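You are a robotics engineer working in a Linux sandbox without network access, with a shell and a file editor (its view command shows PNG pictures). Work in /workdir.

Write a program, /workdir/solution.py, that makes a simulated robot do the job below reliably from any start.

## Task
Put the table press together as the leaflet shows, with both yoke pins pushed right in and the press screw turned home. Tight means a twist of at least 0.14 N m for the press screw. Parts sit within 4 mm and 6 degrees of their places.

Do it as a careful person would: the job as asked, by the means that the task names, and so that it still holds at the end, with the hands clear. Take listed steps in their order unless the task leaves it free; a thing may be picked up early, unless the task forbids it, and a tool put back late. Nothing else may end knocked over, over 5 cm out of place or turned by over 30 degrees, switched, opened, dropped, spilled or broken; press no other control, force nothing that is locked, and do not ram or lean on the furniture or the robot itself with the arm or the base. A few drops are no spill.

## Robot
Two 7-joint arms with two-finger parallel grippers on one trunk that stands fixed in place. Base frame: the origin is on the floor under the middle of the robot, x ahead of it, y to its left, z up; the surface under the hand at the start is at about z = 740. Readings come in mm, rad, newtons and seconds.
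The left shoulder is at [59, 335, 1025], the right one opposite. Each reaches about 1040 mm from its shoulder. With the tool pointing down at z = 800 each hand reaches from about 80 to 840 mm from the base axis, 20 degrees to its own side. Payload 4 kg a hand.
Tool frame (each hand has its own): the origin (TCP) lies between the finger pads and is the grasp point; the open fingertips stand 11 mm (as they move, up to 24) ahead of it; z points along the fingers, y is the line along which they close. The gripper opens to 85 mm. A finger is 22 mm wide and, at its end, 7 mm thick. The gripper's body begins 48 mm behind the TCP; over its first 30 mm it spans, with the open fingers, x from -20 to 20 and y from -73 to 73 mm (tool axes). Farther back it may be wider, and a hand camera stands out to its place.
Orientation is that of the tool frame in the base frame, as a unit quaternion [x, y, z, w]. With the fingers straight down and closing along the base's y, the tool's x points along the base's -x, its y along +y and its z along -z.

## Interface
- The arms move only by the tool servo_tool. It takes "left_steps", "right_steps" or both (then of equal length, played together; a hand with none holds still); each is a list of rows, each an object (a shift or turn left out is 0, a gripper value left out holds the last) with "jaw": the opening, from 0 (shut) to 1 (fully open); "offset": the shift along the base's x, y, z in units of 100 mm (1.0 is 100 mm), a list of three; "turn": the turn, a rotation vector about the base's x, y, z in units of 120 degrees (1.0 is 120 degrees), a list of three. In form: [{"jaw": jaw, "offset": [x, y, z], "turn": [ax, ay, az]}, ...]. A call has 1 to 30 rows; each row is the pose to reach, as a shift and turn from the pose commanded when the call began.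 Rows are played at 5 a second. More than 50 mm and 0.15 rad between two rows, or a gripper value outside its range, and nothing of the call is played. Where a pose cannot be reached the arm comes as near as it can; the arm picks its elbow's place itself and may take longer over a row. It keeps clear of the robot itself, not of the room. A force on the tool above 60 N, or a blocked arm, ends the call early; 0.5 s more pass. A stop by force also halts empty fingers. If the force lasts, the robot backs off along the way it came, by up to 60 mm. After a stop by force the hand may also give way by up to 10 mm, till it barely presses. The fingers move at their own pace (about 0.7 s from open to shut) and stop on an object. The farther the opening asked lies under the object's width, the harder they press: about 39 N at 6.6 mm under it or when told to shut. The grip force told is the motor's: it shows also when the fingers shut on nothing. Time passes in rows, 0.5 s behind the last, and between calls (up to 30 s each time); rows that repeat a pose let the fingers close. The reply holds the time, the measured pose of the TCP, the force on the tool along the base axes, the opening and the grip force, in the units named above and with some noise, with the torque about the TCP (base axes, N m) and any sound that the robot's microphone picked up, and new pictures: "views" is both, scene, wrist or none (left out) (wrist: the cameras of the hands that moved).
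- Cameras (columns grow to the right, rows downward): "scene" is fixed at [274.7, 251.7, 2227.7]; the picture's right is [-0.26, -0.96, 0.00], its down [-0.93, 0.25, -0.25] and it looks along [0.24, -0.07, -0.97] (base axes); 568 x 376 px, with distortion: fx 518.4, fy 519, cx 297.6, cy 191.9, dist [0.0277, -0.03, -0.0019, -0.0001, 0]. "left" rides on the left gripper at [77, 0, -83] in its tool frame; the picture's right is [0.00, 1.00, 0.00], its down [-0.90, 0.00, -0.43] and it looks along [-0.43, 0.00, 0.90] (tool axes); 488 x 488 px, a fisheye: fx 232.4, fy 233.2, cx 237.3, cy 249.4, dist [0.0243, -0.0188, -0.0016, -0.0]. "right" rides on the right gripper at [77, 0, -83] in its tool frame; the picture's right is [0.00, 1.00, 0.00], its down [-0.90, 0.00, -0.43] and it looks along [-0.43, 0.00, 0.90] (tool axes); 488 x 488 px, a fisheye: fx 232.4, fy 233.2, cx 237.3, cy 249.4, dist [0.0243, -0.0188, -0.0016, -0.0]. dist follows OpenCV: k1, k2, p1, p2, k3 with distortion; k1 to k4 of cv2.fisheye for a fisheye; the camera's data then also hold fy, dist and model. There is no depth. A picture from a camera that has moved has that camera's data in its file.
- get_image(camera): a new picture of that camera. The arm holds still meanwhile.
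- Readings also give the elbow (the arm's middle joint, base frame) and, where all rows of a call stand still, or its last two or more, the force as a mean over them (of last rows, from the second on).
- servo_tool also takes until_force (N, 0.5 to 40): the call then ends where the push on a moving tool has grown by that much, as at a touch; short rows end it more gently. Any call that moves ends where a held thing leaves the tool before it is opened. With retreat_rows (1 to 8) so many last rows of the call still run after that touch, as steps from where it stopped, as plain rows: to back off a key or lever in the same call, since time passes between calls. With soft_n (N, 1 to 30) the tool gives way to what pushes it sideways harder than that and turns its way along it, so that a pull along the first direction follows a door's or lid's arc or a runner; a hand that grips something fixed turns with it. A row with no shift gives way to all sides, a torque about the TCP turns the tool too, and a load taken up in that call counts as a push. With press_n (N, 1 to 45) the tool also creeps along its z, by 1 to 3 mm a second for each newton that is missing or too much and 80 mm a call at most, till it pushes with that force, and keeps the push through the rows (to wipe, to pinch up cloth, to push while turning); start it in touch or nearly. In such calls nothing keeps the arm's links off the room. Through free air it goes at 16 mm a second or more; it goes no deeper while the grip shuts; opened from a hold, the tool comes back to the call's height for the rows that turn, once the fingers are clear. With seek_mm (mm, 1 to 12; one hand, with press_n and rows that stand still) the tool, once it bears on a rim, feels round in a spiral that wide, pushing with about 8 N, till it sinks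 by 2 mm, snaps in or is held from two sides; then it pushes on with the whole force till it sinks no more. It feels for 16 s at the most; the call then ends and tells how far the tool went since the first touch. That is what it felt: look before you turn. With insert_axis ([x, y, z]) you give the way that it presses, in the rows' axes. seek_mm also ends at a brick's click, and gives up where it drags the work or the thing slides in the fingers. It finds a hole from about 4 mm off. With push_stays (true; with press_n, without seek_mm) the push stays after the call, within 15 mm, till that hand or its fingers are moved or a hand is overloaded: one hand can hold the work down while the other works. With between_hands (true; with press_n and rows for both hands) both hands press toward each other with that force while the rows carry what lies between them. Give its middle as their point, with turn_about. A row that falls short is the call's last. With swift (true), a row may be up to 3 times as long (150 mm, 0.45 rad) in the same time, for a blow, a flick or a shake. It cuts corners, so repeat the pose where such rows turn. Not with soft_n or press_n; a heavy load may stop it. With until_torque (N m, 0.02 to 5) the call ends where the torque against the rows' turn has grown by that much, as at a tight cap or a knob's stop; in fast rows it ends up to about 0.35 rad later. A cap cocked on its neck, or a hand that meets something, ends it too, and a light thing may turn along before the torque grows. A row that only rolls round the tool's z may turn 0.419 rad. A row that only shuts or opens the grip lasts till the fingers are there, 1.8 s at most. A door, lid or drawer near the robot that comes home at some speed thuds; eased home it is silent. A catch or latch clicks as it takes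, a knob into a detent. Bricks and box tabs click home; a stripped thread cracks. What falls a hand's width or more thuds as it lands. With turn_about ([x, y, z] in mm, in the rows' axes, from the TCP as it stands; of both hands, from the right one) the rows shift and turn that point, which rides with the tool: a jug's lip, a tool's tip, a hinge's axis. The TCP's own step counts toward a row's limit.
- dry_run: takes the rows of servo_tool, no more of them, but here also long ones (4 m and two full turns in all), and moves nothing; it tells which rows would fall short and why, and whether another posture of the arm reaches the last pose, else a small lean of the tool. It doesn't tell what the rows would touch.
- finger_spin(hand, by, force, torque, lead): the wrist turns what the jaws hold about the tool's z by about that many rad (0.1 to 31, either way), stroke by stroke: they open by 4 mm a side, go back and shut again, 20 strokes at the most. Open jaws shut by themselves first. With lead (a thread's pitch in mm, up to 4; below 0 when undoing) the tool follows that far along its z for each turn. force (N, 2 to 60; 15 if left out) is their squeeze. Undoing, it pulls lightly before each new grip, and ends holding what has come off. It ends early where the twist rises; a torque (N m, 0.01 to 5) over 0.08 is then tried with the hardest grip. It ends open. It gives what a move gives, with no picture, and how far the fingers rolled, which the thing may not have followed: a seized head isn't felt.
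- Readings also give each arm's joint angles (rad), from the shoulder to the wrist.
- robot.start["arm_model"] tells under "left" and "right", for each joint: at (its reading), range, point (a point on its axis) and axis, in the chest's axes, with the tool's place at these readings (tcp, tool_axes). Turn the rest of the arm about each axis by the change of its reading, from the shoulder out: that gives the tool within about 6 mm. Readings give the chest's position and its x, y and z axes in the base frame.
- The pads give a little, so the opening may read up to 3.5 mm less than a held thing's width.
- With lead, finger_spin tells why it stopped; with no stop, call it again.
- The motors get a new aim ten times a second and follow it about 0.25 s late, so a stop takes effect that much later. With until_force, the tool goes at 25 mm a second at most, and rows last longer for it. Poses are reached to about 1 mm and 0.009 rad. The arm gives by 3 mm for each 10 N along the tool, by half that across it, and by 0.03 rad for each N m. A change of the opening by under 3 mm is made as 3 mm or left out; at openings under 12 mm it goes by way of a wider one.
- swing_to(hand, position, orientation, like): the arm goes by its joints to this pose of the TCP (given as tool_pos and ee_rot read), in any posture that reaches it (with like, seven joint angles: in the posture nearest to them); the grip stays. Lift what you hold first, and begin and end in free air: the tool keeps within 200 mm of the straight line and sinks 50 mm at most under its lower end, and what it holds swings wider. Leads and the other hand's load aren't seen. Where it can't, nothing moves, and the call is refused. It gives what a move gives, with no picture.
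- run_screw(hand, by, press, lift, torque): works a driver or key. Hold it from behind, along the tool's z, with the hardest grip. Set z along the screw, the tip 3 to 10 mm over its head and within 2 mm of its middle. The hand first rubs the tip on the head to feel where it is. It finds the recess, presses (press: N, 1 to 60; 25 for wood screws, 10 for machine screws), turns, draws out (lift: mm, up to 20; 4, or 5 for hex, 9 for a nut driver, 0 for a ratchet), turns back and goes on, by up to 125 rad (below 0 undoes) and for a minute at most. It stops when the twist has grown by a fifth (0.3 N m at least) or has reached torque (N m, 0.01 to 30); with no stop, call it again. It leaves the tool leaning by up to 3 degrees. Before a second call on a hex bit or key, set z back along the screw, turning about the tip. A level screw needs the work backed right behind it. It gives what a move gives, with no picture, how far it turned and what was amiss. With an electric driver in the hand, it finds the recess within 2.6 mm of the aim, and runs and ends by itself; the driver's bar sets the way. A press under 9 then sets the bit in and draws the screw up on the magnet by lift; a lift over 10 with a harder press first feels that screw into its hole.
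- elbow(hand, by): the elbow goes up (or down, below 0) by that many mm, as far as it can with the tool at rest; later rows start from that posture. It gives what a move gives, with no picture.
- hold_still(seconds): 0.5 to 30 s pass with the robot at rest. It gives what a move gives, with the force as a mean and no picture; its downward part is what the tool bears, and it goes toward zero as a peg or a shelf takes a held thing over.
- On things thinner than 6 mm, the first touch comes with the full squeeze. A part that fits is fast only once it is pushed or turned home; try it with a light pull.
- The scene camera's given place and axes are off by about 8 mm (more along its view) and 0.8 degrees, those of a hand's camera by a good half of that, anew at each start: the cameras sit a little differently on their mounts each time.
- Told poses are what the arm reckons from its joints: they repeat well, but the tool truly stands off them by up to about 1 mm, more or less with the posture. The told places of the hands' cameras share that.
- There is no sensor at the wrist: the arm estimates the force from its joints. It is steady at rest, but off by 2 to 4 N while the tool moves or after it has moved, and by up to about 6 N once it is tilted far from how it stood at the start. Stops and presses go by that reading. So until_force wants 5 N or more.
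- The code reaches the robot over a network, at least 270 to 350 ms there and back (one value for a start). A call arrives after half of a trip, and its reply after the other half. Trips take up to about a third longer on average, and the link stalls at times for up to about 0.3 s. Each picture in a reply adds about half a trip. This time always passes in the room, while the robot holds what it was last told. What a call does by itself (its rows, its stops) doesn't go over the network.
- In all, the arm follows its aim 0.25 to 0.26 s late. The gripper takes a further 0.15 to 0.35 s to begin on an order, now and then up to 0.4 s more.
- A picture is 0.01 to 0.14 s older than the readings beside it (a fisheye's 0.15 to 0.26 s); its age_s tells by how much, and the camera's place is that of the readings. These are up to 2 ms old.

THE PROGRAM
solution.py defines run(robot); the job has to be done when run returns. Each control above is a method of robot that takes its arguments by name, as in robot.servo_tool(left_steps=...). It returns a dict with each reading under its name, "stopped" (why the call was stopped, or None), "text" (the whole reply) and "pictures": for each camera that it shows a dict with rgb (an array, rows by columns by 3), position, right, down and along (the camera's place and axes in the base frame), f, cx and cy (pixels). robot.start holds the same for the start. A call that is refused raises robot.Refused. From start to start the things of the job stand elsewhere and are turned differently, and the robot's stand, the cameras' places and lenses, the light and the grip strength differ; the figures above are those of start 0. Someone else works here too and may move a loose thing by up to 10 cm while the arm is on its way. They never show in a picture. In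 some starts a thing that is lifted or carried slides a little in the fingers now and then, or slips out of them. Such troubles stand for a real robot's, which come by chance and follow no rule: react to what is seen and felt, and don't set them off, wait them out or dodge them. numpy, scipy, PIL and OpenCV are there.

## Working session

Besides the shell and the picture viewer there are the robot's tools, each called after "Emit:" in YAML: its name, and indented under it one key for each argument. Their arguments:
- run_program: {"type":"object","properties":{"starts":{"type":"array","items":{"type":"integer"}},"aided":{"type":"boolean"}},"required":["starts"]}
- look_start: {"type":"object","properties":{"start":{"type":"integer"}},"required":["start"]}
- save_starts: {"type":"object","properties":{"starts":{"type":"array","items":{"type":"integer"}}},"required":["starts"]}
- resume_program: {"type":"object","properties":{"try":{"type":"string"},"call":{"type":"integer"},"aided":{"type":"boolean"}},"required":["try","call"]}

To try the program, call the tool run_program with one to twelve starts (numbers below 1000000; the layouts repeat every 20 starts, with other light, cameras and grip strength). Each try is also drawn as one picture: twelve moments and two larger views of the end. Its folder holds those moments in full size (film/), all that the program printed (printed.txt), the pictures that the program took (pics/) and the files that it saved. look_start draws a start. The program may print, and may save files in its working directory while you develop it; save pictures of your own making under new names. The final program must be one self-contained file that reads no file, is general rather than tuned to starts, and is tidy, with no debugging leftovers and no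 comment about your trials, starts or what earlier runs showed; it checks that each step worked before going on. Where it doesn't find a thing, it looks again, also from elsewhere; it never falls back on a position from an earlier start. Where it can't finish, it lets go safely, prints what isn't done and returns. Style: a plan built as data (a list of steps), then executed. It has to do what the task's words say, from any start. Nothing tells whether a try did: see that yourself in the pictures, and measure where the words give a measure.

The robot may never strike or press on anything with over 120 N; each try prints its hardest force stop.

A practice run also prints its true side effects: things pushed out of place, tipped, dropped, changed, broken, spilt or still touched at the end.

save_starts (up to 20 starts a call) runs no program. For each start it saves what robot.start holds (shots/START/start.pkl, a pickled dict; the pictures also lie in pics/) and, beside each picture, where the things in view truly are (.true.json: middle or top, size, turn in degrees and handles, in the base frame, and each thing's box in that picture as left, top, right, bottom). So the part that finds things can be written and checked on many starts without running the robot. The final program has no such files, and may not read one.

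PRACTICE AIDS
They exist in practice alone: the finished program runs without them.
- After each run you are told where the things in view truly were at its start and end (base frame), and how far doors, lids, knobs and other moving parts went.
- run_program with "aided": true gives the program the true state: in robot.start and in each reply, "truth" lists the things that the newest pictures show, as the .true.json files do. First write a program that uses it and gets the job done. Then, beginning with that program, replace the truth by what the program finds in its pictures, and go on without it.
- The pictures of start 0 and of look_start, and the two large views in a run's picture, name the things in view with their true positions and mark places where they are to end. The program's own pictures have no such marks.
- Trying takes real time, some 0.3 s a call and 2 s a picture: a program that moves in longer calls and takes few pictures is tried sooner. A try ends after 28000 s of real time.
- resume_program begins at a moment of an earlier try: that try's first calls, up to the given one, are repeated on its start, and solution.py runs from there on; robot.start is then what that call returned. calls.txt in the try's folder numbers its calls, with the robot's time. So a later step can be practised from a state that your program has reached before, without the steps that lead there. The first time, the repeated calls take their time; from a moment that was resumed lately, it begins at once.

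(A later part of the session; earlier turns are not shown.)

```bash
cd /workdir; ls; wc -l src/*; cat dev/build.sh
```

```text
__pycache__
bak
dev
pics
runs
shots
solution.py
src
start0
v
   119 src/10_geometry.py
    67 src/20_chain.py
    97 src/25_solids.py
   383 src/30_vision.py
   236 src/40_hand.py
    90 src/50_base.py
   442 src/60_parts.py
    95 src/65_stray.py
   211 src/70_bench.py
   239 src/75_jobs.py
   246 src/80_fit.py
    91 src/85_screw.py
    86 src/90_plan.py
  2402 total
#!/bin/bash
# build.sh [extra dev file | final]
cd /workdir; cat src/[0-9]*.py dev/devtools.py > dev/core.py
if [ "$1" = final ]; then cat src/[0-9]*.py | grep -v '# DEV$' > solution.py; else cat dev/core.py $1 > solution.py; fi
python3 -m py_compile solution.py
```

```bash
cd /workdir; cat src/75_jobs*
```

```text
# ---------------------------------------------------------------- choosing a grip

SPARE_TABLE = ((-90.0, 230.0), (-480.0, 480.0))     # about the base
SHUT = Hold(HERE, 0.0, 0.0, play=0.0)


@dataclass(eq=False)
class Seat:
    """Where a part is to go, in the frame of the press base."""
    home: np.ndarray
    turns: list                 # the turns of the part that suit as well
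    way: np.ndarray             # the direction in which it goes in
    depth: float = 0.0          # from the mouth to home
    hover: float = 35.0         # how far before the mouth it is brought
    pitch: float = 1.5          # between the places that are tried at the mouth
    push: float = 10.0          # N
    buttons: tuple = ()         # where a fingertip meets the part once it is right in

    def out(self, base, distance):
        """The shift that draws a part so far out of home."""
        return shift(*(base[:3, :3] @ self.way * -distance))


@dataclass
class Job:
    part: Part
    seat: Seat
    hand: Hand
    hold: Hold
    take: np.ndarray            # the part's turn for picking it up, among its like ones
    put: np.ndarray             # and for putting it in
    cost: float

    @property
    def grip(self):
        return self.part.pose @ self.take @ self.hold.tool

    @property
    def home(self):
        return self.hand.base @ self.seat.home @ self.put

    @property
    def hover(self):
        return self.seat.out(self.hand.base, self.seat.depth + self.seat.hover) @ self.home

    def workable(self, bench, joints):
        """Whether the arm can carry the part to its seat from these joint angles over the part."""
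        points = np.vstack([hand_points(round(self.hold.width)), apply(inverse(self.hold.tool), self.part.kind.points)])
        return self.hand.route(shift(z=50) @ self.grip, joints, self.hover @ self.hold.tool,
                               bench.solids(self.part) + [TABLE_TOP], points, TRAVEL_STEP) is not None


def backed_off(tool, share=1.0):
    """The pose from which open fingers come to a grip, and to which they leave it."""
    return tool @ shift(z=-50 * share)


def crest(solid, share):
    """The top of a solid over a point of its axis."""
    point = apply(solid.pose, share * solid.half[2] * Z)
    return point + 500 * (1 - solid.entry(point + 500 * Z, point[None])[0]) * Z


def effort(hand, hold, tools, solids, support, own=()):
    """How awkward it is for an open hand to pass through these poses, and to shut in the first; infinite if it cannot."""
    if any(hand.chain.strain(tool) > 0 for tool in tools):
        return np.inf
    points, room = hand_points(round(hold.opening)), 10.0
    if clearance(apply(tools[0], points), support, 2.0) < 0.7:
        return np.inf
    for tool in tools:
        room = clearance(apply(tool, points), [*own, *solids], room)
        if room < 2.5:
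            return np.inf
    if clearance(apply(tools[0], hand_points(round(hold.width))), support + solids, 2.0) < 0.5:
        return np.inf
    lean = angle_between(tools[0][:3, 2], -Z)
    return hand.awkwardness(tools[0]) + 0.3 * lean + 0.004 * lean ** 2 + 60 / (room - 1.5)


class Planner:
    """Works out which hand can take a part where, and by what hold, while the table stays as it is."""

    def __init__(self, bench):
        self.bench = bench
        self.around, self.take, self.put = map(functools.cache, (self.surroundings, self.best_take, self.best_put))

    def surroundings(self, part):
        """What the fingers keep clear of when they take a part, and what they may come close to as it lies on it."""
        solids = self.bench.solids(without=part)
        return ([solid for solid in solids if solid.bounds[1, 2] >= part.middle[2]],
                part.fixture + [solid for solid in solids if solid.bounds[1, 2] < part.middle[2]] + [TABLE_TOP])

    def staleness(self, hand, tool):
        """What has been tried before, and has not worked, is less likely to."""
        return 40 * sum(other is hand and np.less(gap(tool, tried), 15).all() for other, tried in self.bench.tried)

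    def best_take(self, part, hand, hold):
        options, (solids, support) = [(np.inf, 0)], self.around(part)
        for k, like in enumerate(part.kind.alike):
            tool = part.pose @ like @ hold.tool
            if angle_between(tool[:3, 2], -Z) < 56:
                tools = [tool, backed_off(tool, 0.4), backed_off(tool)]
                options.append((effort(hand, hold, tools, solids, support, part.solids) + self.staleness(hand, tool), k))
        return min(options)

    def best_put(self, seat, hand, hold, without=None):
        options, solids = [(np.inf, 0)], self.bench.solids(without)
        for k, like in enumerate(seat.turns):
            tool = hand.base @ seat.home @ like @ hold.tool
            if angle_between(tool[:3, 2], -Z) < (95 if seat.depth else 72):
                tools = [tool, backed_off(tool), *(seat.out(hand.base, d) @ tool for d in (seat.depth, seat.depth + seat.hover))]
                options.append((effort(hand, hold, tools, solids, [TABLE_TOP]) + self.staleness(hand, tool), k))
        return min(options)

    def choose(self, parts, seats, usable_holds):
        """Shares out the seats among the parts, each with a hand and a hold, and tells which to do first."""
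        ways = [way for way in itertools.product(self.bench.hands, usable_holds)
                if any(self.take(part, *way)[0] < np.inf for part in parts)]
        if not ways or not seats:
            return None
        takes = np.array([[self.take(part, *way) for way in ways] for part in parts])
        puts = np.array([[self.put(seat, *way) for way in ways] for seat in seats])
        takes[..., 0] += [[hold.cost + 0.02 * length((part.middle - hand.chain.shoulder)[:2]) for hand, hold in ways]
                          for part in parts]

        def urgency(choice):
            hand, hold = ways[choice[2]]
            return hold.cost >= 100, hand is self.bench.busy, parts[choice[0]].middle[0]

        while True:
            costs = takes[:, None, :, 0] + puts[None, :, :, 0]
            pairs = zip(*linear_sum_assignment(costs.min(-1).clip(None, 1e5)))
            choices = [(i, j, costs[i, j].argmin()) for i, j in pairs if costs[i, j].min() < np.inf]
            if not choices:
                return None
            i, j, k = max(choices, key=urgency)
            take, put = parts[i].kind.alike[int(takes[i, k, 1])], seats[j].turns[int(puts[j, k, 1])]
            job = Job(parts[i], seats[j], *ways[k], take, put, costs[i, j, k])
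            joints = job.hand.posture(job.grip)
            if joints is None:
                takes[i, k, 0] = np.inf
            elif job.hand.posture(job.home @ job.hold.tool) is None or not job.workable(self.bench, joints):
                puts[j, k, 0] = np.inf
            else:
                return job

    def resting_places(self, part, rests):
        """For each free spot of the table, the roomy and near ones first, the ways in which a part may lie there."""
        kind, base = part.kind, self.bench.base
        lyings = [rest @ shift(*-kind.middle) for rest in rests]
        lyings = [shift(z=TABLE - apply(lying, kind.points)[:, 2].min()) @ lying for lying in lyings]
        grid = level_grid(*(np.array(SPARE_TABLE) + base[:2, 3:]), TABLE + 5, 10.0)
        room = np.min([solid.distance(grid.reshape(-1, 3)) for solid in self.bench.solids(part)], 0).reshape(grid.shape[:2])
        room -= max(np.linalg.norm(apply(lying, kind.points)[:, :2], axis=1).max() for lying in lyings)
        way = np.linalg.norm(grid - base[:3, 3], axis=-1) + np.linalg.norm(grid - part.middle, axis=-1)
        for score, spot, _ in peaks([(0, np.where(room > 12, room.clip(None, 60) - 0.07 * way, -np.inf))], grid, 14, 100):
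            if score > -np.inf:
                yield [Seat(inverse(base) @ shift(*spot[:2]) @ spin @ lying, kind.alike, -Z)
                       for spin in spins(45) for lying in lyings]

    def detours(self, part, seats, stops):
        """Jobs that set a part down so that it can go on to one of these seats, with so many stops on the table."""
        kind = part.kind
        for places in self.resting_places(part, kind.rests[:1] if stops == 1 else kind.rests[1:3]):
            while job := self.choose([part], places, kind.holds + kind.rough_holds):
                places.remove(job.seat)
                lying = Part(kind, job.home)
                onward = self.choose([lying], seats, kind.holds) if stops == 1 else next(self.detours(lying, seats, 1), None)
                if onward:
                    yield replace(job, cost=job.cost + onward.cost)

    def job_for(self, parts, seats):
        """A job that brings one of these parts to a seat, or a step nearer; None if there is none."""
        job = self.choose(parts, seats, parts[0].kind.holds)
        for (stops, choice), part in itertools.product(((1, 8), (2, 2)), parts):
            if job is None and len(part.kind.rests) >= stops:
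                job = min(itertools.islice(self.detours(part, seats, stops), choice), key=lambda way: way.cost, default=None)
        return job

    def next_job(self, kind, seats):
        """Parts that lie about come before those that still stand in their fixtures. None if no part can be taken."""
        for in_fixture in (False, True):
            parts = [part for part in self.bench.of_kind(kind) if bool(part.fixture) == in_fixture]
            if job := parts and self.job_for(parts, seats):
                trace("JOB" if job.seat in seats else "DETOUR", kind.name, job.hand.name, "cost", round(job.cost), round(job.hold.cost), "w", job.hold.width, "take", where(job.grip), "put", where(job.home @ job.hold.tool))  # DEV
                return job
        return None

    def job_in_place(self, kind, seats):
        """The job of pushing home a part that has fallen into a seat; None if there is no such part."""
        for part, seat in itertools.product(self.bench.of_kind(kind), seats):
            places = [seat.out(self.bench.base, out) @ self.bench.base @ seat.home @ like
                      for out in np.arange(0, min(seat.depth, 20), 3) for like in seat.turns]
            if min(kind.distance(place, part.pose) for place in places) < 5:
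                (cost, k), hand, hold = min(((self.put(seat, *way, part), *way) for way in
                                             itertools.product(self.bench.hands, kind.holds)), key=lambda way: way[0])
                if cost < np.inf:
                    return Job(part, seat, hand, hold, HERE, seat.turns[k], cost)
        return None

    def ways_out(self, part):
        """Level shifts that draw a part away from what stands by it, the best first."""
        brink = box(self.bench.base @ shift(x=-1150), 1000, 2000, BELOW_FLOOR, 0)
        solids = [solid for solid in self.bench.solids(part) if solid.distance(part.points).min() < 80] + [brink]

        def room(way):
            return np.min([solid.distance(part.points + way) for solid in solids], axis=0)

        least, ways = min(0.0, room(0).min()) - 1.5, []
        for spin in spins(10):
            for way in np.outer(range(5, 50, 5), spin[:3, 0]):
                if room(way).min() < least:
                    break
                # Round parts follow the finger best along their length.
                ways.append((room(way).clip(None, 30).mean() + 8 * abs(spin[:3, 0] @ part.pose[:3, 2]), way))
        return [way for _, way in sorted(ways, key=lambda pair: -pair[0]) if length(way) > 18]

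    def drag_for(self, part):
        """A hand, its pose with the shut fingertips on a part, and the shift that frees the part; None if there is none."""
        solids, support = self.around(part)
        spots = [crest(solid, share) for solid in part.solids for share in (0, -0.5, 0.5)]
        spots = [spot for spot in spots if spot[2] > max(other[2] for other in spots) - 3]
        leans = [(0, 0), *(angle * spin[:2, 0] for spin in spins(60) for angle in (15, 30))]
        touches = []
        for hand, spot, yaw, lean, aside in itertools.product(self.bench.hands, spots, range(0, 360, 15), leans, (0, -4, 4)):
            tool = tool_pose(spot, yaw, lean) @ shift(0, aside, -fingertip(0))
            cost = effort(hand, SHUT, [tool, backed_off(tool)], solids, support) + 2 * abs(aside) + self.staleness(hand, tool)
            if cost < np.inf:
                touches.append((cost, hand, tool))
        touches.sort(key=lambda touch: touch[0])
        for way, (_, hand, tool) in itertools.product(self.ways_out(part), touches[:80]):
            end = shift(*way) @ tool
            if effort(hand, SHUT, [end, backed_off(end), shift(*way / 2) @ tool], solids, support) < np.inf and \
                    hand.posture(tool) is not None:
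                return hand, tool, way
        return None
```

```bash
cd /workdir; cat src/80_fit*
```

```text
# ---------------------------------------------------------------- picking up and putting in

FEELING_STEP = 2.2              # mm a row
PROUD = 2.5                     # how far a part may stand out of its place under the fingertips


@dataclass
class Load:
    """A part in the fingers."""
    kind: Kind
    held: np.ndarray            # its pose in the tool frame
    width: float
    hold: Hold
    origin: Part                # as it was picked up


def give_up_on(bench, part, reason, felt_for=True):
    """Forgets where a part was thought to be and looks for it afresh."""
    bench.forget(part)
    bench.phantoms += [part] if felt_for else []
    bench.look_around(part.middle, [part.kind])
    raise Failed(reason)


def drag_out(bench, part):
    """Lays the shut fingertips on a part that they cannot get around, and draws it into the open."""
    plan = Planner(bench).drag_for(part)
    if not plan:
        give_up_on(bench, part, f"no hand can get at the {part.kind.name}")
    hand, touch, way = plan
    trace("DRAG", part.kind.name, hand.name, where(touch), way)  # DEV
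    bench.tried.append((hand, touch))
    bench.travel(bench.use(hand), backed_off(touch), 0)
    felt = hand.move(backed_off(touch, 0.3), touch, shift(z=-6) @ touch, step=FEELING_STEP, until_force=5)
    felt = felt and gap(hand.pose, touch)[0] < 8
    trace("  touch", felt, hand.at - touch[:3, 3])  # DEV
    if felt:
        hand.play(straight_path(hand.pose, shift(*way) @ hand.pose, 3), press_n=7)
    hand.move(backed_off(hand.pose), step=12)
    if not felt:
        give_up_on(bench, part, f"the {part.kind.name} is not felt where it was seen")
    bench.forget(part)
    if not bench.examine(Part(part.kind, shift(*way) @ part.pose)):
        bench.leads.append(part.middle)


def pick_up(bench, job):
    hand, hold, part, kind = bench.use(job.hand), job.hold, job.part, job.part.kind
    TAG[0] = "pre " + kind.name  # DEV
    bench.travel(hand, backed_off(job.grip), hold.opening)
    if not job.workable(bench, hand.joints):
        hand.unwind(hand.pose, hand.points())
        bench.travel(hand, backed_off(job.grip))
    fit = refit([hand.look()], kind, part.pose, (3, 3, 0, 0, 0, 2), bench.solids(part) + part.fixture, pose(part.middle),
                reaches=(7, 4, 2.5, 1.5))
    note("pre", fit, part.pose)  # DEV
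    if fit.share < 0.3:
        give_up_on(bench, part, f"the {kind.name} is not where it was", felt_for=False)
    origin = Part(kind, fit.pose @ job.take, part.fixture)
    tool = origin.pose @ hold.tool
    hand.move(backed_off(tool, 0.6), tool, step=12, until_force=10)
    trace("  at", (inverse(tool) @ hand.pose)[:3, 3], hand.force)  # DEV
    if gap(hand.pose, tool)[0] < 4:
        hand.set_opening(0)
    if abs(hand.opening - hold.width) > 3.5:
        width = hand.opening
        hand.set_opening(hold.opening)
        hand.move(backed_off(tool))
        give_up_on(bench, part, f"the fingers missed the {kind.name}: they stood {width} mm apart")
    bench.forget(part)
    drift = inverse(hand.pose) @ tool
    hand.load = Load(kind, shift(drift[0, 3], 0, drift[2, 3]) @ inverse(hold.tool), hand.opening, hold, origin)
    lift_out(bench, hand, origin)


def lift_out(bench, hand, part):
    """Draws a part out from under the pan of the base, if it lies there, and up out of what holds it."""
    points = part.points - bench.base[:3, 3]
    under_pan = PAN_RADIUS + 6 - np.linalg.norm(points[points[:, 2] < PAN_UNDERSIDE, :2], axis=1).min(initial=np.inf)
    aside = max(0.0, under_pan) * unit(points.mean(0) * (1, 1, 0))
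    steps = [4 * Z, aside + 5 * Z, aside + max(bench.sunk(part) + 8, 25) * Z]
    if hand.move(*(shift(*step) @ hand.pose for step in steps), step=6, until_force=25):
        let_go(hand)
        bench.leads.append(part.middle)
        raise Failed(f"the {part.kind.name} is stuck")


def look_at_load(hand, view, way, doubt):
    """Notes how a part sits in the fingers. The more doubt, the sooner it is taken to have slid or swivelled far."""
    load = hand.load
    pads, way = shift(z=fingertip(load.width) - 12), way @ view.tool[:3, :3]
    # The foot of a stave is hard to make out, so it is heeded only in doubt.
    unheeded = [box(load.held, 15, 8, -102, -72)] if load.kind is STAVE and not doubt else []
    fits = []
    for slide, swivel in itertools.product((0, 4, 8), sorted(range(-20, 21, 5), key=abs)) if doubt else [(0, 0)]:
        axes = shift(*slide * (Z - way * way[2])) @ pads @ turn(Y, swivel)
        fit = refit([view], load.kind, axes @ inverse(pads) @ load.held, (2, 0.3, 1.5, 0.3, load.kind.swivel, 0.4),
                    unheeded, axes, carried=True, reaches=(7, 4, 2.5, 1.5))
        fits.append((fit.weight * (doubt if fits else 1), fit))
    fit = max(fits, key=lambda pair: pair[0])[1]
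    note("held", fit, load.held)  # DEV
    if fit.share > 0.45:
        load.held = fit.pose


def look_at_base(bench, hand, view):
    """The base as this picture shows it, which takes out the arm's small errors in this posture."""
    solids = [solid for part in bench.fitted + [Part(hand.load.kind, hand.pose @ hand.load.held)] for solid in part.solids]
    screens = [solid.grown(2).moved(inverse(hand.base)) for solid in solids]
    fit = fit_outline([view], lambda eye: unhidden(eye, FLOOR_OUTLINE, screens), hand.base, (2, 2, 2, 0.5, 0.5, 0.5), bright_red)
    note("base", fit, hand.base)  # DEV
    return fit.pose if fit.share > 0.4 and fit.count > 40 else hand.base


def spiral(pitch, count):
    """So many points of a honeycomb, from its middle outward."""
    points = [pitch * np.array([i + j / 2, j * 0.866]) for i, j in itertools.product(range(-6, 7), repeat=2)]
    return sorted(points, key=lambda p: (round(length(p), 1), heading(p)))[:count]


def feel_in(hand, seat, home, count):
    """Tries at the mouth, here and there, till the part goes in. Returns whether it did.

    A part that has slid in the fingers meets the rim early or late; depths count from where it was felt.
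    """
    across, load = frame((0, 0, 0), X + Y, hand.base[:3, :3] @ seat.way)[:3, :3], hand.load

    def tool_at(offset, depth):
        return shift(*(across @ (*offset, depth - seat.depth))) @ home @ inverse(load.held)

    def depth_now():
        return seat.depth + (hand.at - tool_at((0, 0), seat.depth)[:3, 3]) @ across[:, 2]

    def on_to(depth):
        return shift(*(across[:, 2] * (depth - depth_now()))) @ hand.pose

    rim = 0.0
    hand.move(tool_at((0, 0), -seat.hover), step=25)
    for offset in spiral(seat.pitch, count):
        hand.move(tool_at(offset, min(rim - 4, -20)), step=25)
        hand.move(tool_at(offset, rim + 8), step=FEELING_STEP, until_force=6)
        first = depth_now()  # DEV
        if depth_now() < rim + 5:
            rim = depth_now() - 1.5
            trace(f"  peck {offset} {first:.1f}")  # DEV
        else:
            hand.move(on_to(rim + seat.depth + 4), step=3, until_force=seat.push, soft_n=3)
            trace(f"  peck {offset} {first:.1f} then {depth_now():.1f}/{seat.depth:.1f}", hand.force, (inverse(home) @ hand.pose @ hand.load.held)[:3, 3])  # DEV
            if depth_now() > rim + seat.depth / 2 + 2:
                return True
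        hand.move(on_to(min(rim - 4, -20)), step=8)
    hand.move(on_to(min(rim, 0) - seat.hover), step=10)
    load.held = shift(*(-rim * across[:, 2] @ hand.pose[:3, :3])) @ load.held
    return False


def let_go(hand):
    """Opens the fingers and draws them off. Returns the part where it was left."""
    load, hand.load = hand.load, None
    part = Part(load.kind, hand.pose @ load.held)
    hand.set_opening(load.hold.opening - 2)
    hand.move(backed_off(hand.pose), step=15)
    return part


def put_in(bench, job):
    hand, seat = job.hand, job.seat
    for count, doubt in ((7, 0.35 * (job.part.kind is PIN)), (19, 0.7), (19, 0.9)):
        home = job.home
        TAG[0] = "held " + job.part.kind.name  # DEV
        bench.travel(hand, job.hover @ inverse(hand.load.held))
        view = hand.look()
        trace('  hover', hand.force, hand.reply[hand.name + '_grasp_force'], hand.opening, hand.joints)  # DEV
        look_at_load(hand, view, hand.base[:3, :3] @ seat.way, doubt)
        if job.part.kind is STAVE:
            home[:2, 3] = apply(look_at_base(bench, hand, view), seat.home[:3, 3] * (1, 1, 0))[:2]
        if feel_in(hand, seat, home, count):
            let_go(hand)
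            return
    raise Failed(f"the {job.part.kind.name} does not go into its place")


def put_down(bench, hand, goal):
    """Sets a load down, on the table or in what held it before, and notes how it lies."""
    seat = Seat(inverse(hand.base) @ goal.pose, [HERE], -Z, bench.sunk(goal), push=8.0)
    bench.travel(hand, seat.out(hand.base, seat.depth + seat.hover) @ goal.pose @ inverse(hand.load.held))
    if seat.depth < 15 or not feel_in(hand, seat, goal.pose, 19):
        hand.move(shift(z=-5) @ goal.pose @ inverse(hand.load.held), step=FEELING_STEP, until_force=6)
    trace("  down", (inverse(goal.pose) @ hand.pose @ hand.load.held)[:3, 3], hand.force)  # DEV
    part = let_go(hand)
    if not bench.examine(part):
        bench.leads.append(part.middle)


def press(hand, button, way):
    """Pushes with the shut fingertips where a part should be. Returns how far it stands out; below -4 if it is not there."""
    axes = hand.eased(pose(button - fingertip(0) * hand.pose[:3, 2], hand.pose[:3, :3]))[:3, :3]
    corners = lattice((-11, 11), (-7, 7), (fingertip(0),))[:, :3] @ axes.T
    touch = pose(button - corners[corners @ way > (corners @ way).max() - 1.5].mean(0), axes)
    ready = shift(*(-25 * way)) @ touch
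    hand.move(backed_off(ready, 0.5), opening=0, rest=1)
    if not hand.move(ready, step=5, until_force=12):
        hand.move(shift(*(5 * way)) @ touch, step=3, rest=2, until_force=40)
    proud = (touch[:3, 3] - hand.at) @ way
    trace(f"  press {proud:.1f}", hand.force)  # DEV
    hand.move(ready, backed_off(ready, 0.5), step=15)
    return proud


def press_home(bench, job):
    """Pushes a part right in, and feels that it is there and no longer stands out."""
    hand, seat = job.hand, job.seat
    for button in seat.buttons:
        proud = press(hand, apply(hand.base, button), hand.base[:3, :3] @ seat.way)
        if abs(proud) > PROUD:
            bench.leads.append(apply(job.home, job.part.kind.middle))
            raise Failed(f"the {job.part.kind.name} is felt {proud:.1f} mm off its place")


def fit_part(bench, kind, seats):
    """Brings one part of this kind into one of these seats, by way of the table if no single grip will do."""
    seats = [seat for seat in seats if seat not in bench.filled]
    for _ in range(5):
        bench.search(kind)
        planner = Planner(bench)
        if job := planner.job_in_place(kind, seats):
            trace("IN PLACE", kind.name)  # DEV
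            bench.travel(bench.use(job.hand), backed_off(job.hover @ job.hold.tool), 0)
            bench.forget(job.part)
        elif job := planner.next_job(kind, seats):
            bench.tried += [(job.hand, job.grip), (job.hand, job.home @ job.hold.tool)]
            pick_up(bench, job)
            if job.seat not in seats:
                put_down(bench, job.hand, Part(kind, job.home))
                continue
            put_in(bench, job)
        else:
            drag_out(bench, bench.of_kind(kind)[0])
            continue
        press_home(bench, job)
        bench.fitted.append(Part(kind, job.home))
        bench.filled.add(job.seat)
        return
    raise Failed(f"the {kind.name} does not come to lie so that it can be put in")
```

```bash
cd /workdir; cat src/10_geometry.py src/25_solids.py src/40_hand.py
```

```text
"""Puts the table press together: staves, hoop, plate, yoke, pins and screw.

Lengths are in mm and angles in degrees unless a name says otherwise.
A pose is a 4 x 4 matrix in the robot's base frame.
"""
import functools
import itertools
from dataclasses import dataclass, field, replace
from typing import Callable

import cv2
import numpy as np
from scipy.ndimage import map_coordinates
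from scipy.optimize import least_squares, linear_sum_assignment
from scipy.spatial.transform import Rotation


class Failed(Exception):
    """A step did not work."""


class Slipped(Failed):
    """The part has left the fingers."""


# ---------------------------------------------------------------- geometry

X, Y, Z = np.eye(3)
HERE = np.eye(4)


def unit(v):
    v = np.asarray(v, float)
    return v / (np.linalg.norm(v, axis=-1, keepdims=True) + 1e-12)


def length(v):
    return float(np.linalg.norm(v))


def wrap(angle, period=360.0):
    return (angle + period / 2) % period - period / 2


def rotation(rotvec):
    return cv2.Rodrigues(np.asarray(rotvec, float))[0]


def rotvec(matrix):
    return Rotation.from_matrix(matrix).as_rotvec()


def pose(position=(0, 0, 0), axes=None):
    result = np.eye(4)
    result[:3, 3] = position
    if axes is not None:
        result[:3, :3] = axes
    return result


def shift(x=0.0, y=0.0, z=0.0):
    return pose((x, y, z))


def turn(axis, angle):
    return pose(axes=rotation(np.radians(angle) * np.asarray(axis, float)))


def flat(x, y, z, yaw=0.0):
    """An upright pose."""
    return shift(x, y, z) @ turn(Z, yaw)


def frame(position, x_hint, z_axis):
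    """The pose with this z axis, and with its x axis as near the hint as can be."""
    z_axis = unit(z_axis)
    y_axis = unit(np.cross(z_axis, x_hint))
    return pose(position, np.column_stack([np.cross(y_axis, z_axis), y_axis, z_axis]))


def inverse(p):
    return pose(-p[:3, 3] @ p[:3, :3], p[:3, :3].T)


def apply(p, points):
    return np.asarray(points, float) @ p[:3, :3].T + p[:3, 3]


def nudged(p, step):
    """The pose shifted by step[:3] and turned by step[3:], both in its own axes."""
    return p @ pose(step[:3], rotation(np.radians(step[3:])))


def gap(a, b):
    """Distance and angle between two poses."""
    return length(a[:3, 3] - b[:3, 3]), np.degrees(length(rotvec(a[:3, :3].T @ b[:3, :3])))


def heading(v):
    return float(np.degrees(np.arctan2(v[1], v[0])))


def angle_between(a, b):
    return float(np.degrees(np.arccos(np.clip(unit(a) @ unit(b), -1, 1))))


FINGERS_DOWN = turn(Y, 180)


def tool_pose(position, yaw=0.0, lean=(0.0, 0.0)):
    """Fingers down, camera looking toward yaw, then the fingertips leant toward lean (x, y)."""
    return shift(*position) @ turn(np.array([lean[1], -lean[0], 0.0]), 1) @ turn(Z, yaw) @ FINGERS_DOWN


def yaw_and_lean(p):
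    """The inverse of tool_pose."""
    lean = unit(p[:2, 2]) * angle_between(p[:3, 2], -Z)
    upright = turn(np.array([lean[1], -lean[0], 0.0]), -1) @ p
    return heading(-upright[:3, 0]), lean


# ---------------------------------------------------------------- keeping clear of things

TABLE = 740.0


@dataclass
class Solid:
    """A box, or a cylinder about its z axis."""
    pose: np.ndarray
    half: tuple
    round: bool = False

    def distance(self, points):
        local = np.abs(apply(inverse(self.pose), points))
        beyond = local - self.half
        if self.round:
            beyond = np.column_stack([np.hypot(local[:, 0], local[:, 1]) - self.half[0], beyond[:, 2]])
        return np.linalg.norm(beyond.clip(0), axis=1) + np.minimum(beyond.max(1), 0)

    def entry(self, eye, points):
        """At what share of the way from the eye to each point the solid begins; infinite where it is missed."""
        way = (points - eye) @ self.pose[:3, :3]
        eye, way = apply(inverse(self.pose), eye), np.where(np.abs(way) < 1e-9, 1e-9, way)
        middle, half = -eye / way, self.half / np.abs(way)
        if self.round:
            square = (way[:, :2] ** 2).sum(1, keepdims=True)
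            middle[:, :2] = -way[:, :2] @ eye[:2, None] / square
            half[:, :2] = np.sqrt((middle[:, :1] ** 2 - (eye[:2] @ eye[:2] - self.half[0] ** 2) / square).clip(0))
        enter, leave = (middle - half).max(1), (middle + half).min(1)
        return np.where((enter < leave) & (leave > 0), enter, np.inf)

    def bounds(self):
        reach = np.abs(self.pose[:3, :3]) @ self.half
        return np.array([self.pose[:3, 3] - reach, self.pose[:3, 3] + reach])

    def moved(self, p):
        return Solid(p @ self.pose, self.half, self.round)

    def grown(self, margin):
        return Solid(self.pose, tuple(np.add(self.half, margin)), self.round)

    def points(self):
        """Points on its edges."""
        if self.round:
            ring = self.half[0] * np.array([(np.cos(a), np.sin(a)) for a in np.radians(np.arange(0, 360, 20))])
        else:
            corners = np.array([(1, 1), (1, -1), (-1, -1), (-1, 1), (1, 1)]) * self.half[:2]
            ring = np.vstack([np.linspace(a, b, int(length(b - a) / 15) + 1, endpoint=False)
                              for a, b in zip(corners, corners[1:])])
        heights = np.linspace(-self.half[2], self.half[2], int(self.half[2] / 8) + 2)
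        return apply(self.pose, [(*xy, z) for xy in ring for z in heights])


def box(part, half_x, half_y, low, high):
    return Solid(part @ shift(z=(low + high) / 2), (half_x, half_y, (high - low) / 2))


def cylinder(part, radius, low, high):
    return Solid(part @ shift(z=(low + high) / 2), (radius, radius, (high - low) / 2), True)


def fingertip(opening):
    """How far the fingertips stand ahead of the TCP."""
    return 24.5 - 57.0 * (1 - np.sqrt(1 - ((opening / 2 - 5) / 57.0) ** 2))


@functools.cache
def hand_points(opening):
    """Points on the outside of the gripper, its camera and the wrist, in the tool frame."""
    half, tip = opening / 2, fingertip(opening)
    profile = np.array([(19, 0, -48), (19, 14, -52), (19, half + 3, tip - 46), (11, half, tip - 38), (11, half, tip),
                        (11, half + 8, tip), (11, half + 8, tip - 34), (14, half + 14, tip - 42),
                        (14, half + 32, tip - 44), (14, 65 + opening / 8, -68 - 0.3 * opening), (19, 44, -100)])
    line = np.vstack([np.linspace(a, b, int(length(b - a) / 5) + 2) for a, b in zip(profile, profile[1:])])
    points = [line * (x, y, 1) for x in (-1, -0.5, 0, 0.5, 1) for y in (-1, 1)]
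    points += [[(40 * np.cos(a), 40 * np.sin(a), z)] for a in np.arange(0, 6.28, 0.3) for z in range(-330, -100, 12)]
    for low, high in (((62, -17, -122), (104, 17, -86)), ((38, -48, -173), (80, 48, -149)), ((-58, -17, -126), (-35, 17, -86))):
        points.append(list(itertools.product(*(np.linspace(a, b, int((b - a) / 10) + 2) for a, b in zip(low, high)))))
    return np.vstack(points)


def clearance(points, solids, enough=30.0):
    """The least distance of some points from these solids, as far as it is under enough."""
    least = enough
    if solids:
        lows, highs = np.array([solid.bounds for solid in solids]).transpose(1, 0, 2) + [[[-enough]], [[enough]]]
        points = points[points[:, 2] < highs[:, 2].max()]
        near = (highs > points.min(0, initial=np.inf)).all(1) & (lows < points.max(0, initial=-np.inf)).all(1)
        for k in np.flatnonzero(near):
            least = solids[k].distance(points[((points > lows[k]) & (points < highs[k])).all(1)]).min(initial=least)
    return float(least)


TABLE_TOP = box(flat(600, 100, TABLE), 2000, 2000, -200, 0)


# ---------------------------------------------------------------- a hand

FULL_OPENING = 85.0
CAMERA_IN_TOOL = np.array([77.0, 0.0, -83.0])
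ROW_TURN = 8.0
MAX_ROWS = 30
TRAVEL_STEP, CARRY_STEP, TRAVEL_MARGIN = 36.0, 22.0, 20.0
SWING_FLOOR = TABLE + 320.0     # over all that stands on the table, with room for a swing to sink


def straight_path(start, goal, step):
    """Poses from start to goal, no more than a row apart."""
    distance, angle = gap(start, goal)
    count = max(1, int(np.ceil(max(distance / step, angle / ROW_TURN))))
    swing = rotvec(goal[:3, :3] @ start[:3, :3].T)
    return [pose(start[:3, 3] + (goal[:3, 3] - start[:3, 3]) * share, rotation(swing * share) @ start[:3, :3])
            for share in np.arange(1, count + 1) / count]


def turning_path(start, goal, windings, step):
    """Like straight_path, but the yaw takes so many extra full turns on the way."""
    (yaw, lean), (goal_yaw, goal_lean) = yaw_and_lean(start), yaw_and_lean(goal)
    spin = wrap(goal_yaw - yaw) + 360 * windings
    tilt = length(goal_lean - lean)
    angle = np.hypot(spin, tilt) + abs(spin) * 0.1 * (max(length(lean), length(goal_lean)) > 15)
    count = max(1, int(np.ceil(max(gap(start, goal)[0] / step, angle / (ROW_TURN - 0.8)))))
    return [tool_pose(start[:3, 3] + (goal[:3, 3] - start[:3, 3]) * share, yaw + spin * share,
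                      lean + (goal_lean - lean) * share) for share in np.arange(1, count + 1) / count]


def raised(p, height):
    return shift(z=max(0.0, height - p[2, 3])) @ p


class Hand:
    """One arm with its gripper and camera."""

    def __init__(self, robot, name):
        self.robot, self.name = robot, name
        self.side = 1 if name == "left" else -1
        self.chain = Chain(robot.start, name)
        self.mount = Mount()
        self.rest = tool_pose((480, self.side * 520, 1150), self.side * 60)
        self.base = None        # the press base, as this arm and its camera reckon
        self.load = None        # what it holds
        self.read(robot.start)

    def read(self, reply):
        def reading(key):
            return np.array(reply[f"{self.name}_{key}"], float)
        self.pose = pose(reading("tool_pos"), Rotation.from_quat(reading("ee_rot")).as_matrix())
        self.force, self.moment = reading("ft_force"), reading("moment")
        self.opening, self.joints = float(reading("grip_width")), reading("joint angles")
        self.reply = reply
        if self.load and self.opening < self.load.width - 5:
            raise Slipped(f"the {self.load.kind.name} slipped out of the {self.name} hand")
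        return reply["stopped"]

    @property
    def at(self):
        return self.pose[:3, 3]

    def call(self, control, **arguments):
        return self.read(getattr(self.robot, control)(hand=self.name, **arguments))

    def play(self, poses, opening=None, **options):
        """Plays poses as rows. Returns why the arm stopped early, or None."""
        while poses:
            count = next((i for i, p in enumerate(poses[:MAX_ROWS]) if gap(self.pose, p)[1] > 170), MAX_ROWS)
            rows = [{"offset": ((p[:3, 3] - self.at) / 100).tolist(),
                     "turn": (rotvec(p[:3, :3] @ self.pose[:3, :3].T) / np.radians(120)).tolist()}
                    for p in poses[:count]]
            if opening is not None:
                rows[0]["jaw"] = float(np.clip(opening / FULL_OPENING, 0, 1))
            stopped = self.read(self.robot.servo_tool(**{f"{self.name}_steps": rows}, **options))
            reached, poses = poses[:count][-1], poses[count:]
            if stopped:
                return stopped
            if poses:
                if gap(self.pose, reached)[0] > 15 or gap(self.pose, reached)[1] > 6:
                    return "fell short"
                poses = straight_path(self.pose, poses[0], 45) + poses[1:]
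        return None

    def move(self, *goals, step=TRAVEL_STEP, opening=None, rest=0, **options):
        """Goes straight through the goals, step mm a row. Returns why the arm stopped early, or None."""
        path, last = [], self.pose
        for goal in goals:
            path += straight_path(last, goal, step)
            last = goal
        stopped = self.play(path + [last] * rest, opening, **options)
        if not stopped and gap(self.pose, last)[0] > 15:
            raise Failed(f"the {self.name} arm cannot follow to {last[:3, 3].round()}")
        return stopped

    def set_opening(self, opening):
        self.play([self.pose] * 2, opening)
        self.play([self.pose])

    def points(self, opening=None):
        """The outside of the hand and its load, in the tool frame."""
        own = hand_points(round(self.opening if opening is None else opening))
        return np.vstack([own, apply(self.load.held, self.load.kind.points)]) if self.load else own

    def hurdle(self, line, solids, points, step):
        """The line of poses, raised just so far that these points of the tool pass over the solids."""
        floor = min(line[0][2, 3], line[-1][2, 3])
        ceiling = max(solid.bounds[1, 2] for solid in solids) + np.linalg.norm(points, axis=1).max()

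        def at_height(p, height):
            return self.eased(shift(z=height - p[2, 3]) @ p)

        def lowest(p):
            heights = np.arange(floor, ceiling, 12.0)[::-1]
            return next((h + 12 for h in heights if clearance(apply(at_height(p, h), points), solids) < TRAVEL_MARGIN), floor)

        needed = np.array([lowest(p) for p in line])
        needed[[0, -1]] = np.maximum(needed[[0, -1]], (line[0][2, 3], line[-1][2, 3]))
        index = np.arange(len(line))
        needed = (needed - 0.8 * step * (np.abs(index - index[:, None]) - 1).clip(0)).max(1)
        needed = np.minimum(np.maximum.accumulate(needed), np.maximum.accumulate(needed[::-1])[::-1])
        corners = [line[0], *(at_height(p, height) for p, height in zip(line, needed)), line[-1]]
        return [p for a, b in zip(corners, corners[1:]) for p in straight_path(a, b, 1.35 * step)]

    def route(self, start, joints, goal, solids, points, step):
        """A low path clear of these solids that the arm can follow from these joint angles; None if there is none."""
        spin = wrap(yaw_and_lean(goal)[0] - yaw_and_lean(start)[0])
        options = []
        for windings in (0, -1, 1):
            if abs(joints[6] - self.side * 0.85 * np.radians(spin + 360 * windings)) < 4.2:
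                path = self.hurdle([start] + turning_path(start, goal, windings, step), solids, points, step)
                track = self.chain.follow(joints, path)
                if track is not None and abs(self.chain.swivel(track[-1])) < 80 and \
                        self.chain.room(track) > min(0.06, self.chain.room(joints) - 0.02):
                    options.append((min(self.chain.room(track[-1]), 0.3) - 0.001 * len(path), windings, path))
        return max(options)[2] if options else None

    def posture(self, goal):
        """Joint angles for a pose, with the elbow up and a little outward; None if out of reach."""
        seed = np.array([-0.2, 0.5, -0.6, 1.5, 0.3, 1.2, 0.0])
        tool = self.chain.forward(seed)[0]
        tracks = [self.chain.follow(seed, turning_path(tool, goal, windings, 60.0)) for windings in (0, -1, 1)]
        ends = [track[-1] for track in tracks if track is not None]
        joints = min(ends, key=lambda end: abs(end[6]), default=None)
        if joints is None:
            return None
        for _ in range(40):
            error = self.side * self.chain.swivel(joints) + 12 + 9 * joints[6]
            if abs(error) < 3:
                break
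            tool, points, axes = self.chain.forward(joints)
            idle = np.linalg.svd(np.vstack([np.cross(axes, tool[:3, 3] - points).T / 300, axes.T]))[2][-1]
            trials = [joints + sign * 0.08 * idle for sign in (1, -1)]
            trial = min(trials, key=lambda q: abs(self.side * self.chain.swivel(q) + 12 + 9 * q[6]))
            track = self.chain.follow(trial, [goal])
            if track is None:
                break
            joints = track[-1]
        return joints if self.chain.room(joints) > 0.05 else None

    def swing(self, goal):
        """Goes to a pose high in free air, into the usual posture."""
        joints = self.posture(goal)
        if joints is None:
            raise Failed(f"the {self.name} arm cannot reach {goal[:3, 3].round()}")
        self.call("swing_to", position=goal[:3, 3].tolist(), like=joints.tolist(),
                  orientation=Rotation.from_matrix(goal[:3, :3]).as_quat().tolist())

    def unwind(self, goal, points):
        """Swings, high up and near the shoulder, into a posture from which the goal is easy to reach."""
        height = SWING_FLOOR + np.linalg.norm(points[points[:, 2] > -40], axis=1).max()

        def drawn_in(p):
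            away = length((p[:3, 3] - self.chain.shoulder)[:2])
            return self.eased(shift(*((480 - away) * self.outward(p[:3, 3]))) @ raised(p, height))

        trace("   SWING", self.name, round(height), where(self.pose), "to", where(goal))  # DEV
        self.move(self.eased(raised(self.pose, height - 60)), drawn_in(self.pose))
        self.swing(drawn_in(goal))

    def travel(self, goal, solids, opening=None):
        """Goes to a pose without touching these solids."""
        points = self.points() if opening is None else np.vstack([self.points(), self.points(opening)])
        step = CARRY_STEP if self.load else TRAVEL_STEP
        for attempt in range(3):
            if gap(self.pose, goal)[0] < 1 and gap(self.pose, goal)[1] < 1 and opening is None:
                return
            path = self.route(self.pose, self.joints, goal, solids, points, step) if attempt != 1 else None
            if not path:
                self.unwind(goal, points)
                path = self.route(self.pose, self.joints, goal, solids, points, step)
            stopped = self.play(path, opening) if path else "no way"
            distance, angle = gap(self.pose, goal)
            if distance < 5 and angle < 3:
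                return
            trace("   SHORT", self.name, round(distance), round(angle), stopped, where(goal), self.joints)  # DEV
            if stopped and "force" in stopped:
                break
        raise Failed(f"the {self.name} hand did not get to {goal[:3, 3].round()}")

    def look(self):
        """A picture of this hand's camera, taken at rest."""
        self.play([self.pose], views="wrist")
        return View(self.reply["pictures"][self.name], self.pose, self.opening, self.mount)

    def outward(self, point):
        """The level direction from the shoulder to a point."""
        return unit((np.asarray(point) - self.chain.shoulder)[:2])

    def eased(self, tool):
        """The pose, leant outward or inward about the TCP as far as the arm's reach needs."""
        if self.chain.strain(tool) == 0:
            return tool
        way = np.cross([*self.outward(tool[:3, 3]), 0], Z)
        for angle in sorted(range(-40, 70, 2), key=abs):
            leant = pose(tool[:3, 3], turn(way, angle)[:3, :3] @ tool[:3, :3])
            if self.chain.strain(leant) == 0:
                return leant
        return tool

    def awkwardness(self, tool):
        """By how many degrees a pose's yaw comes too near the ends of the last joint."""
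        turned = self.side * (yaw_and_lean(tool)[0] - heading(self.outward(tool[:3, 3])))
        return max(0.0, abs(wrap(turned - 165)) - 130)

    def viewpoint(self, target, yaw, distance, lean=(0.0, 0.0), off_axis=15.0):
        """A pose from which the camera sees the target, leaning as far as the arm's reach needs."""
        sight = turn(Y, -off_axis)[:3, 2]
        for extra in sorted(range(-40, 68, 4), key=abs):
            tool = tool_pose((0, 0, 0), yaw, np.asarray(lean) + extra * self.outward(target))
            tool = shift(*(target - apply(tool, CAMERA_IN_TOOL + distance * sight))) @ tool
            if self.chain.strain(tool) == 0:
                break
        return tool
```

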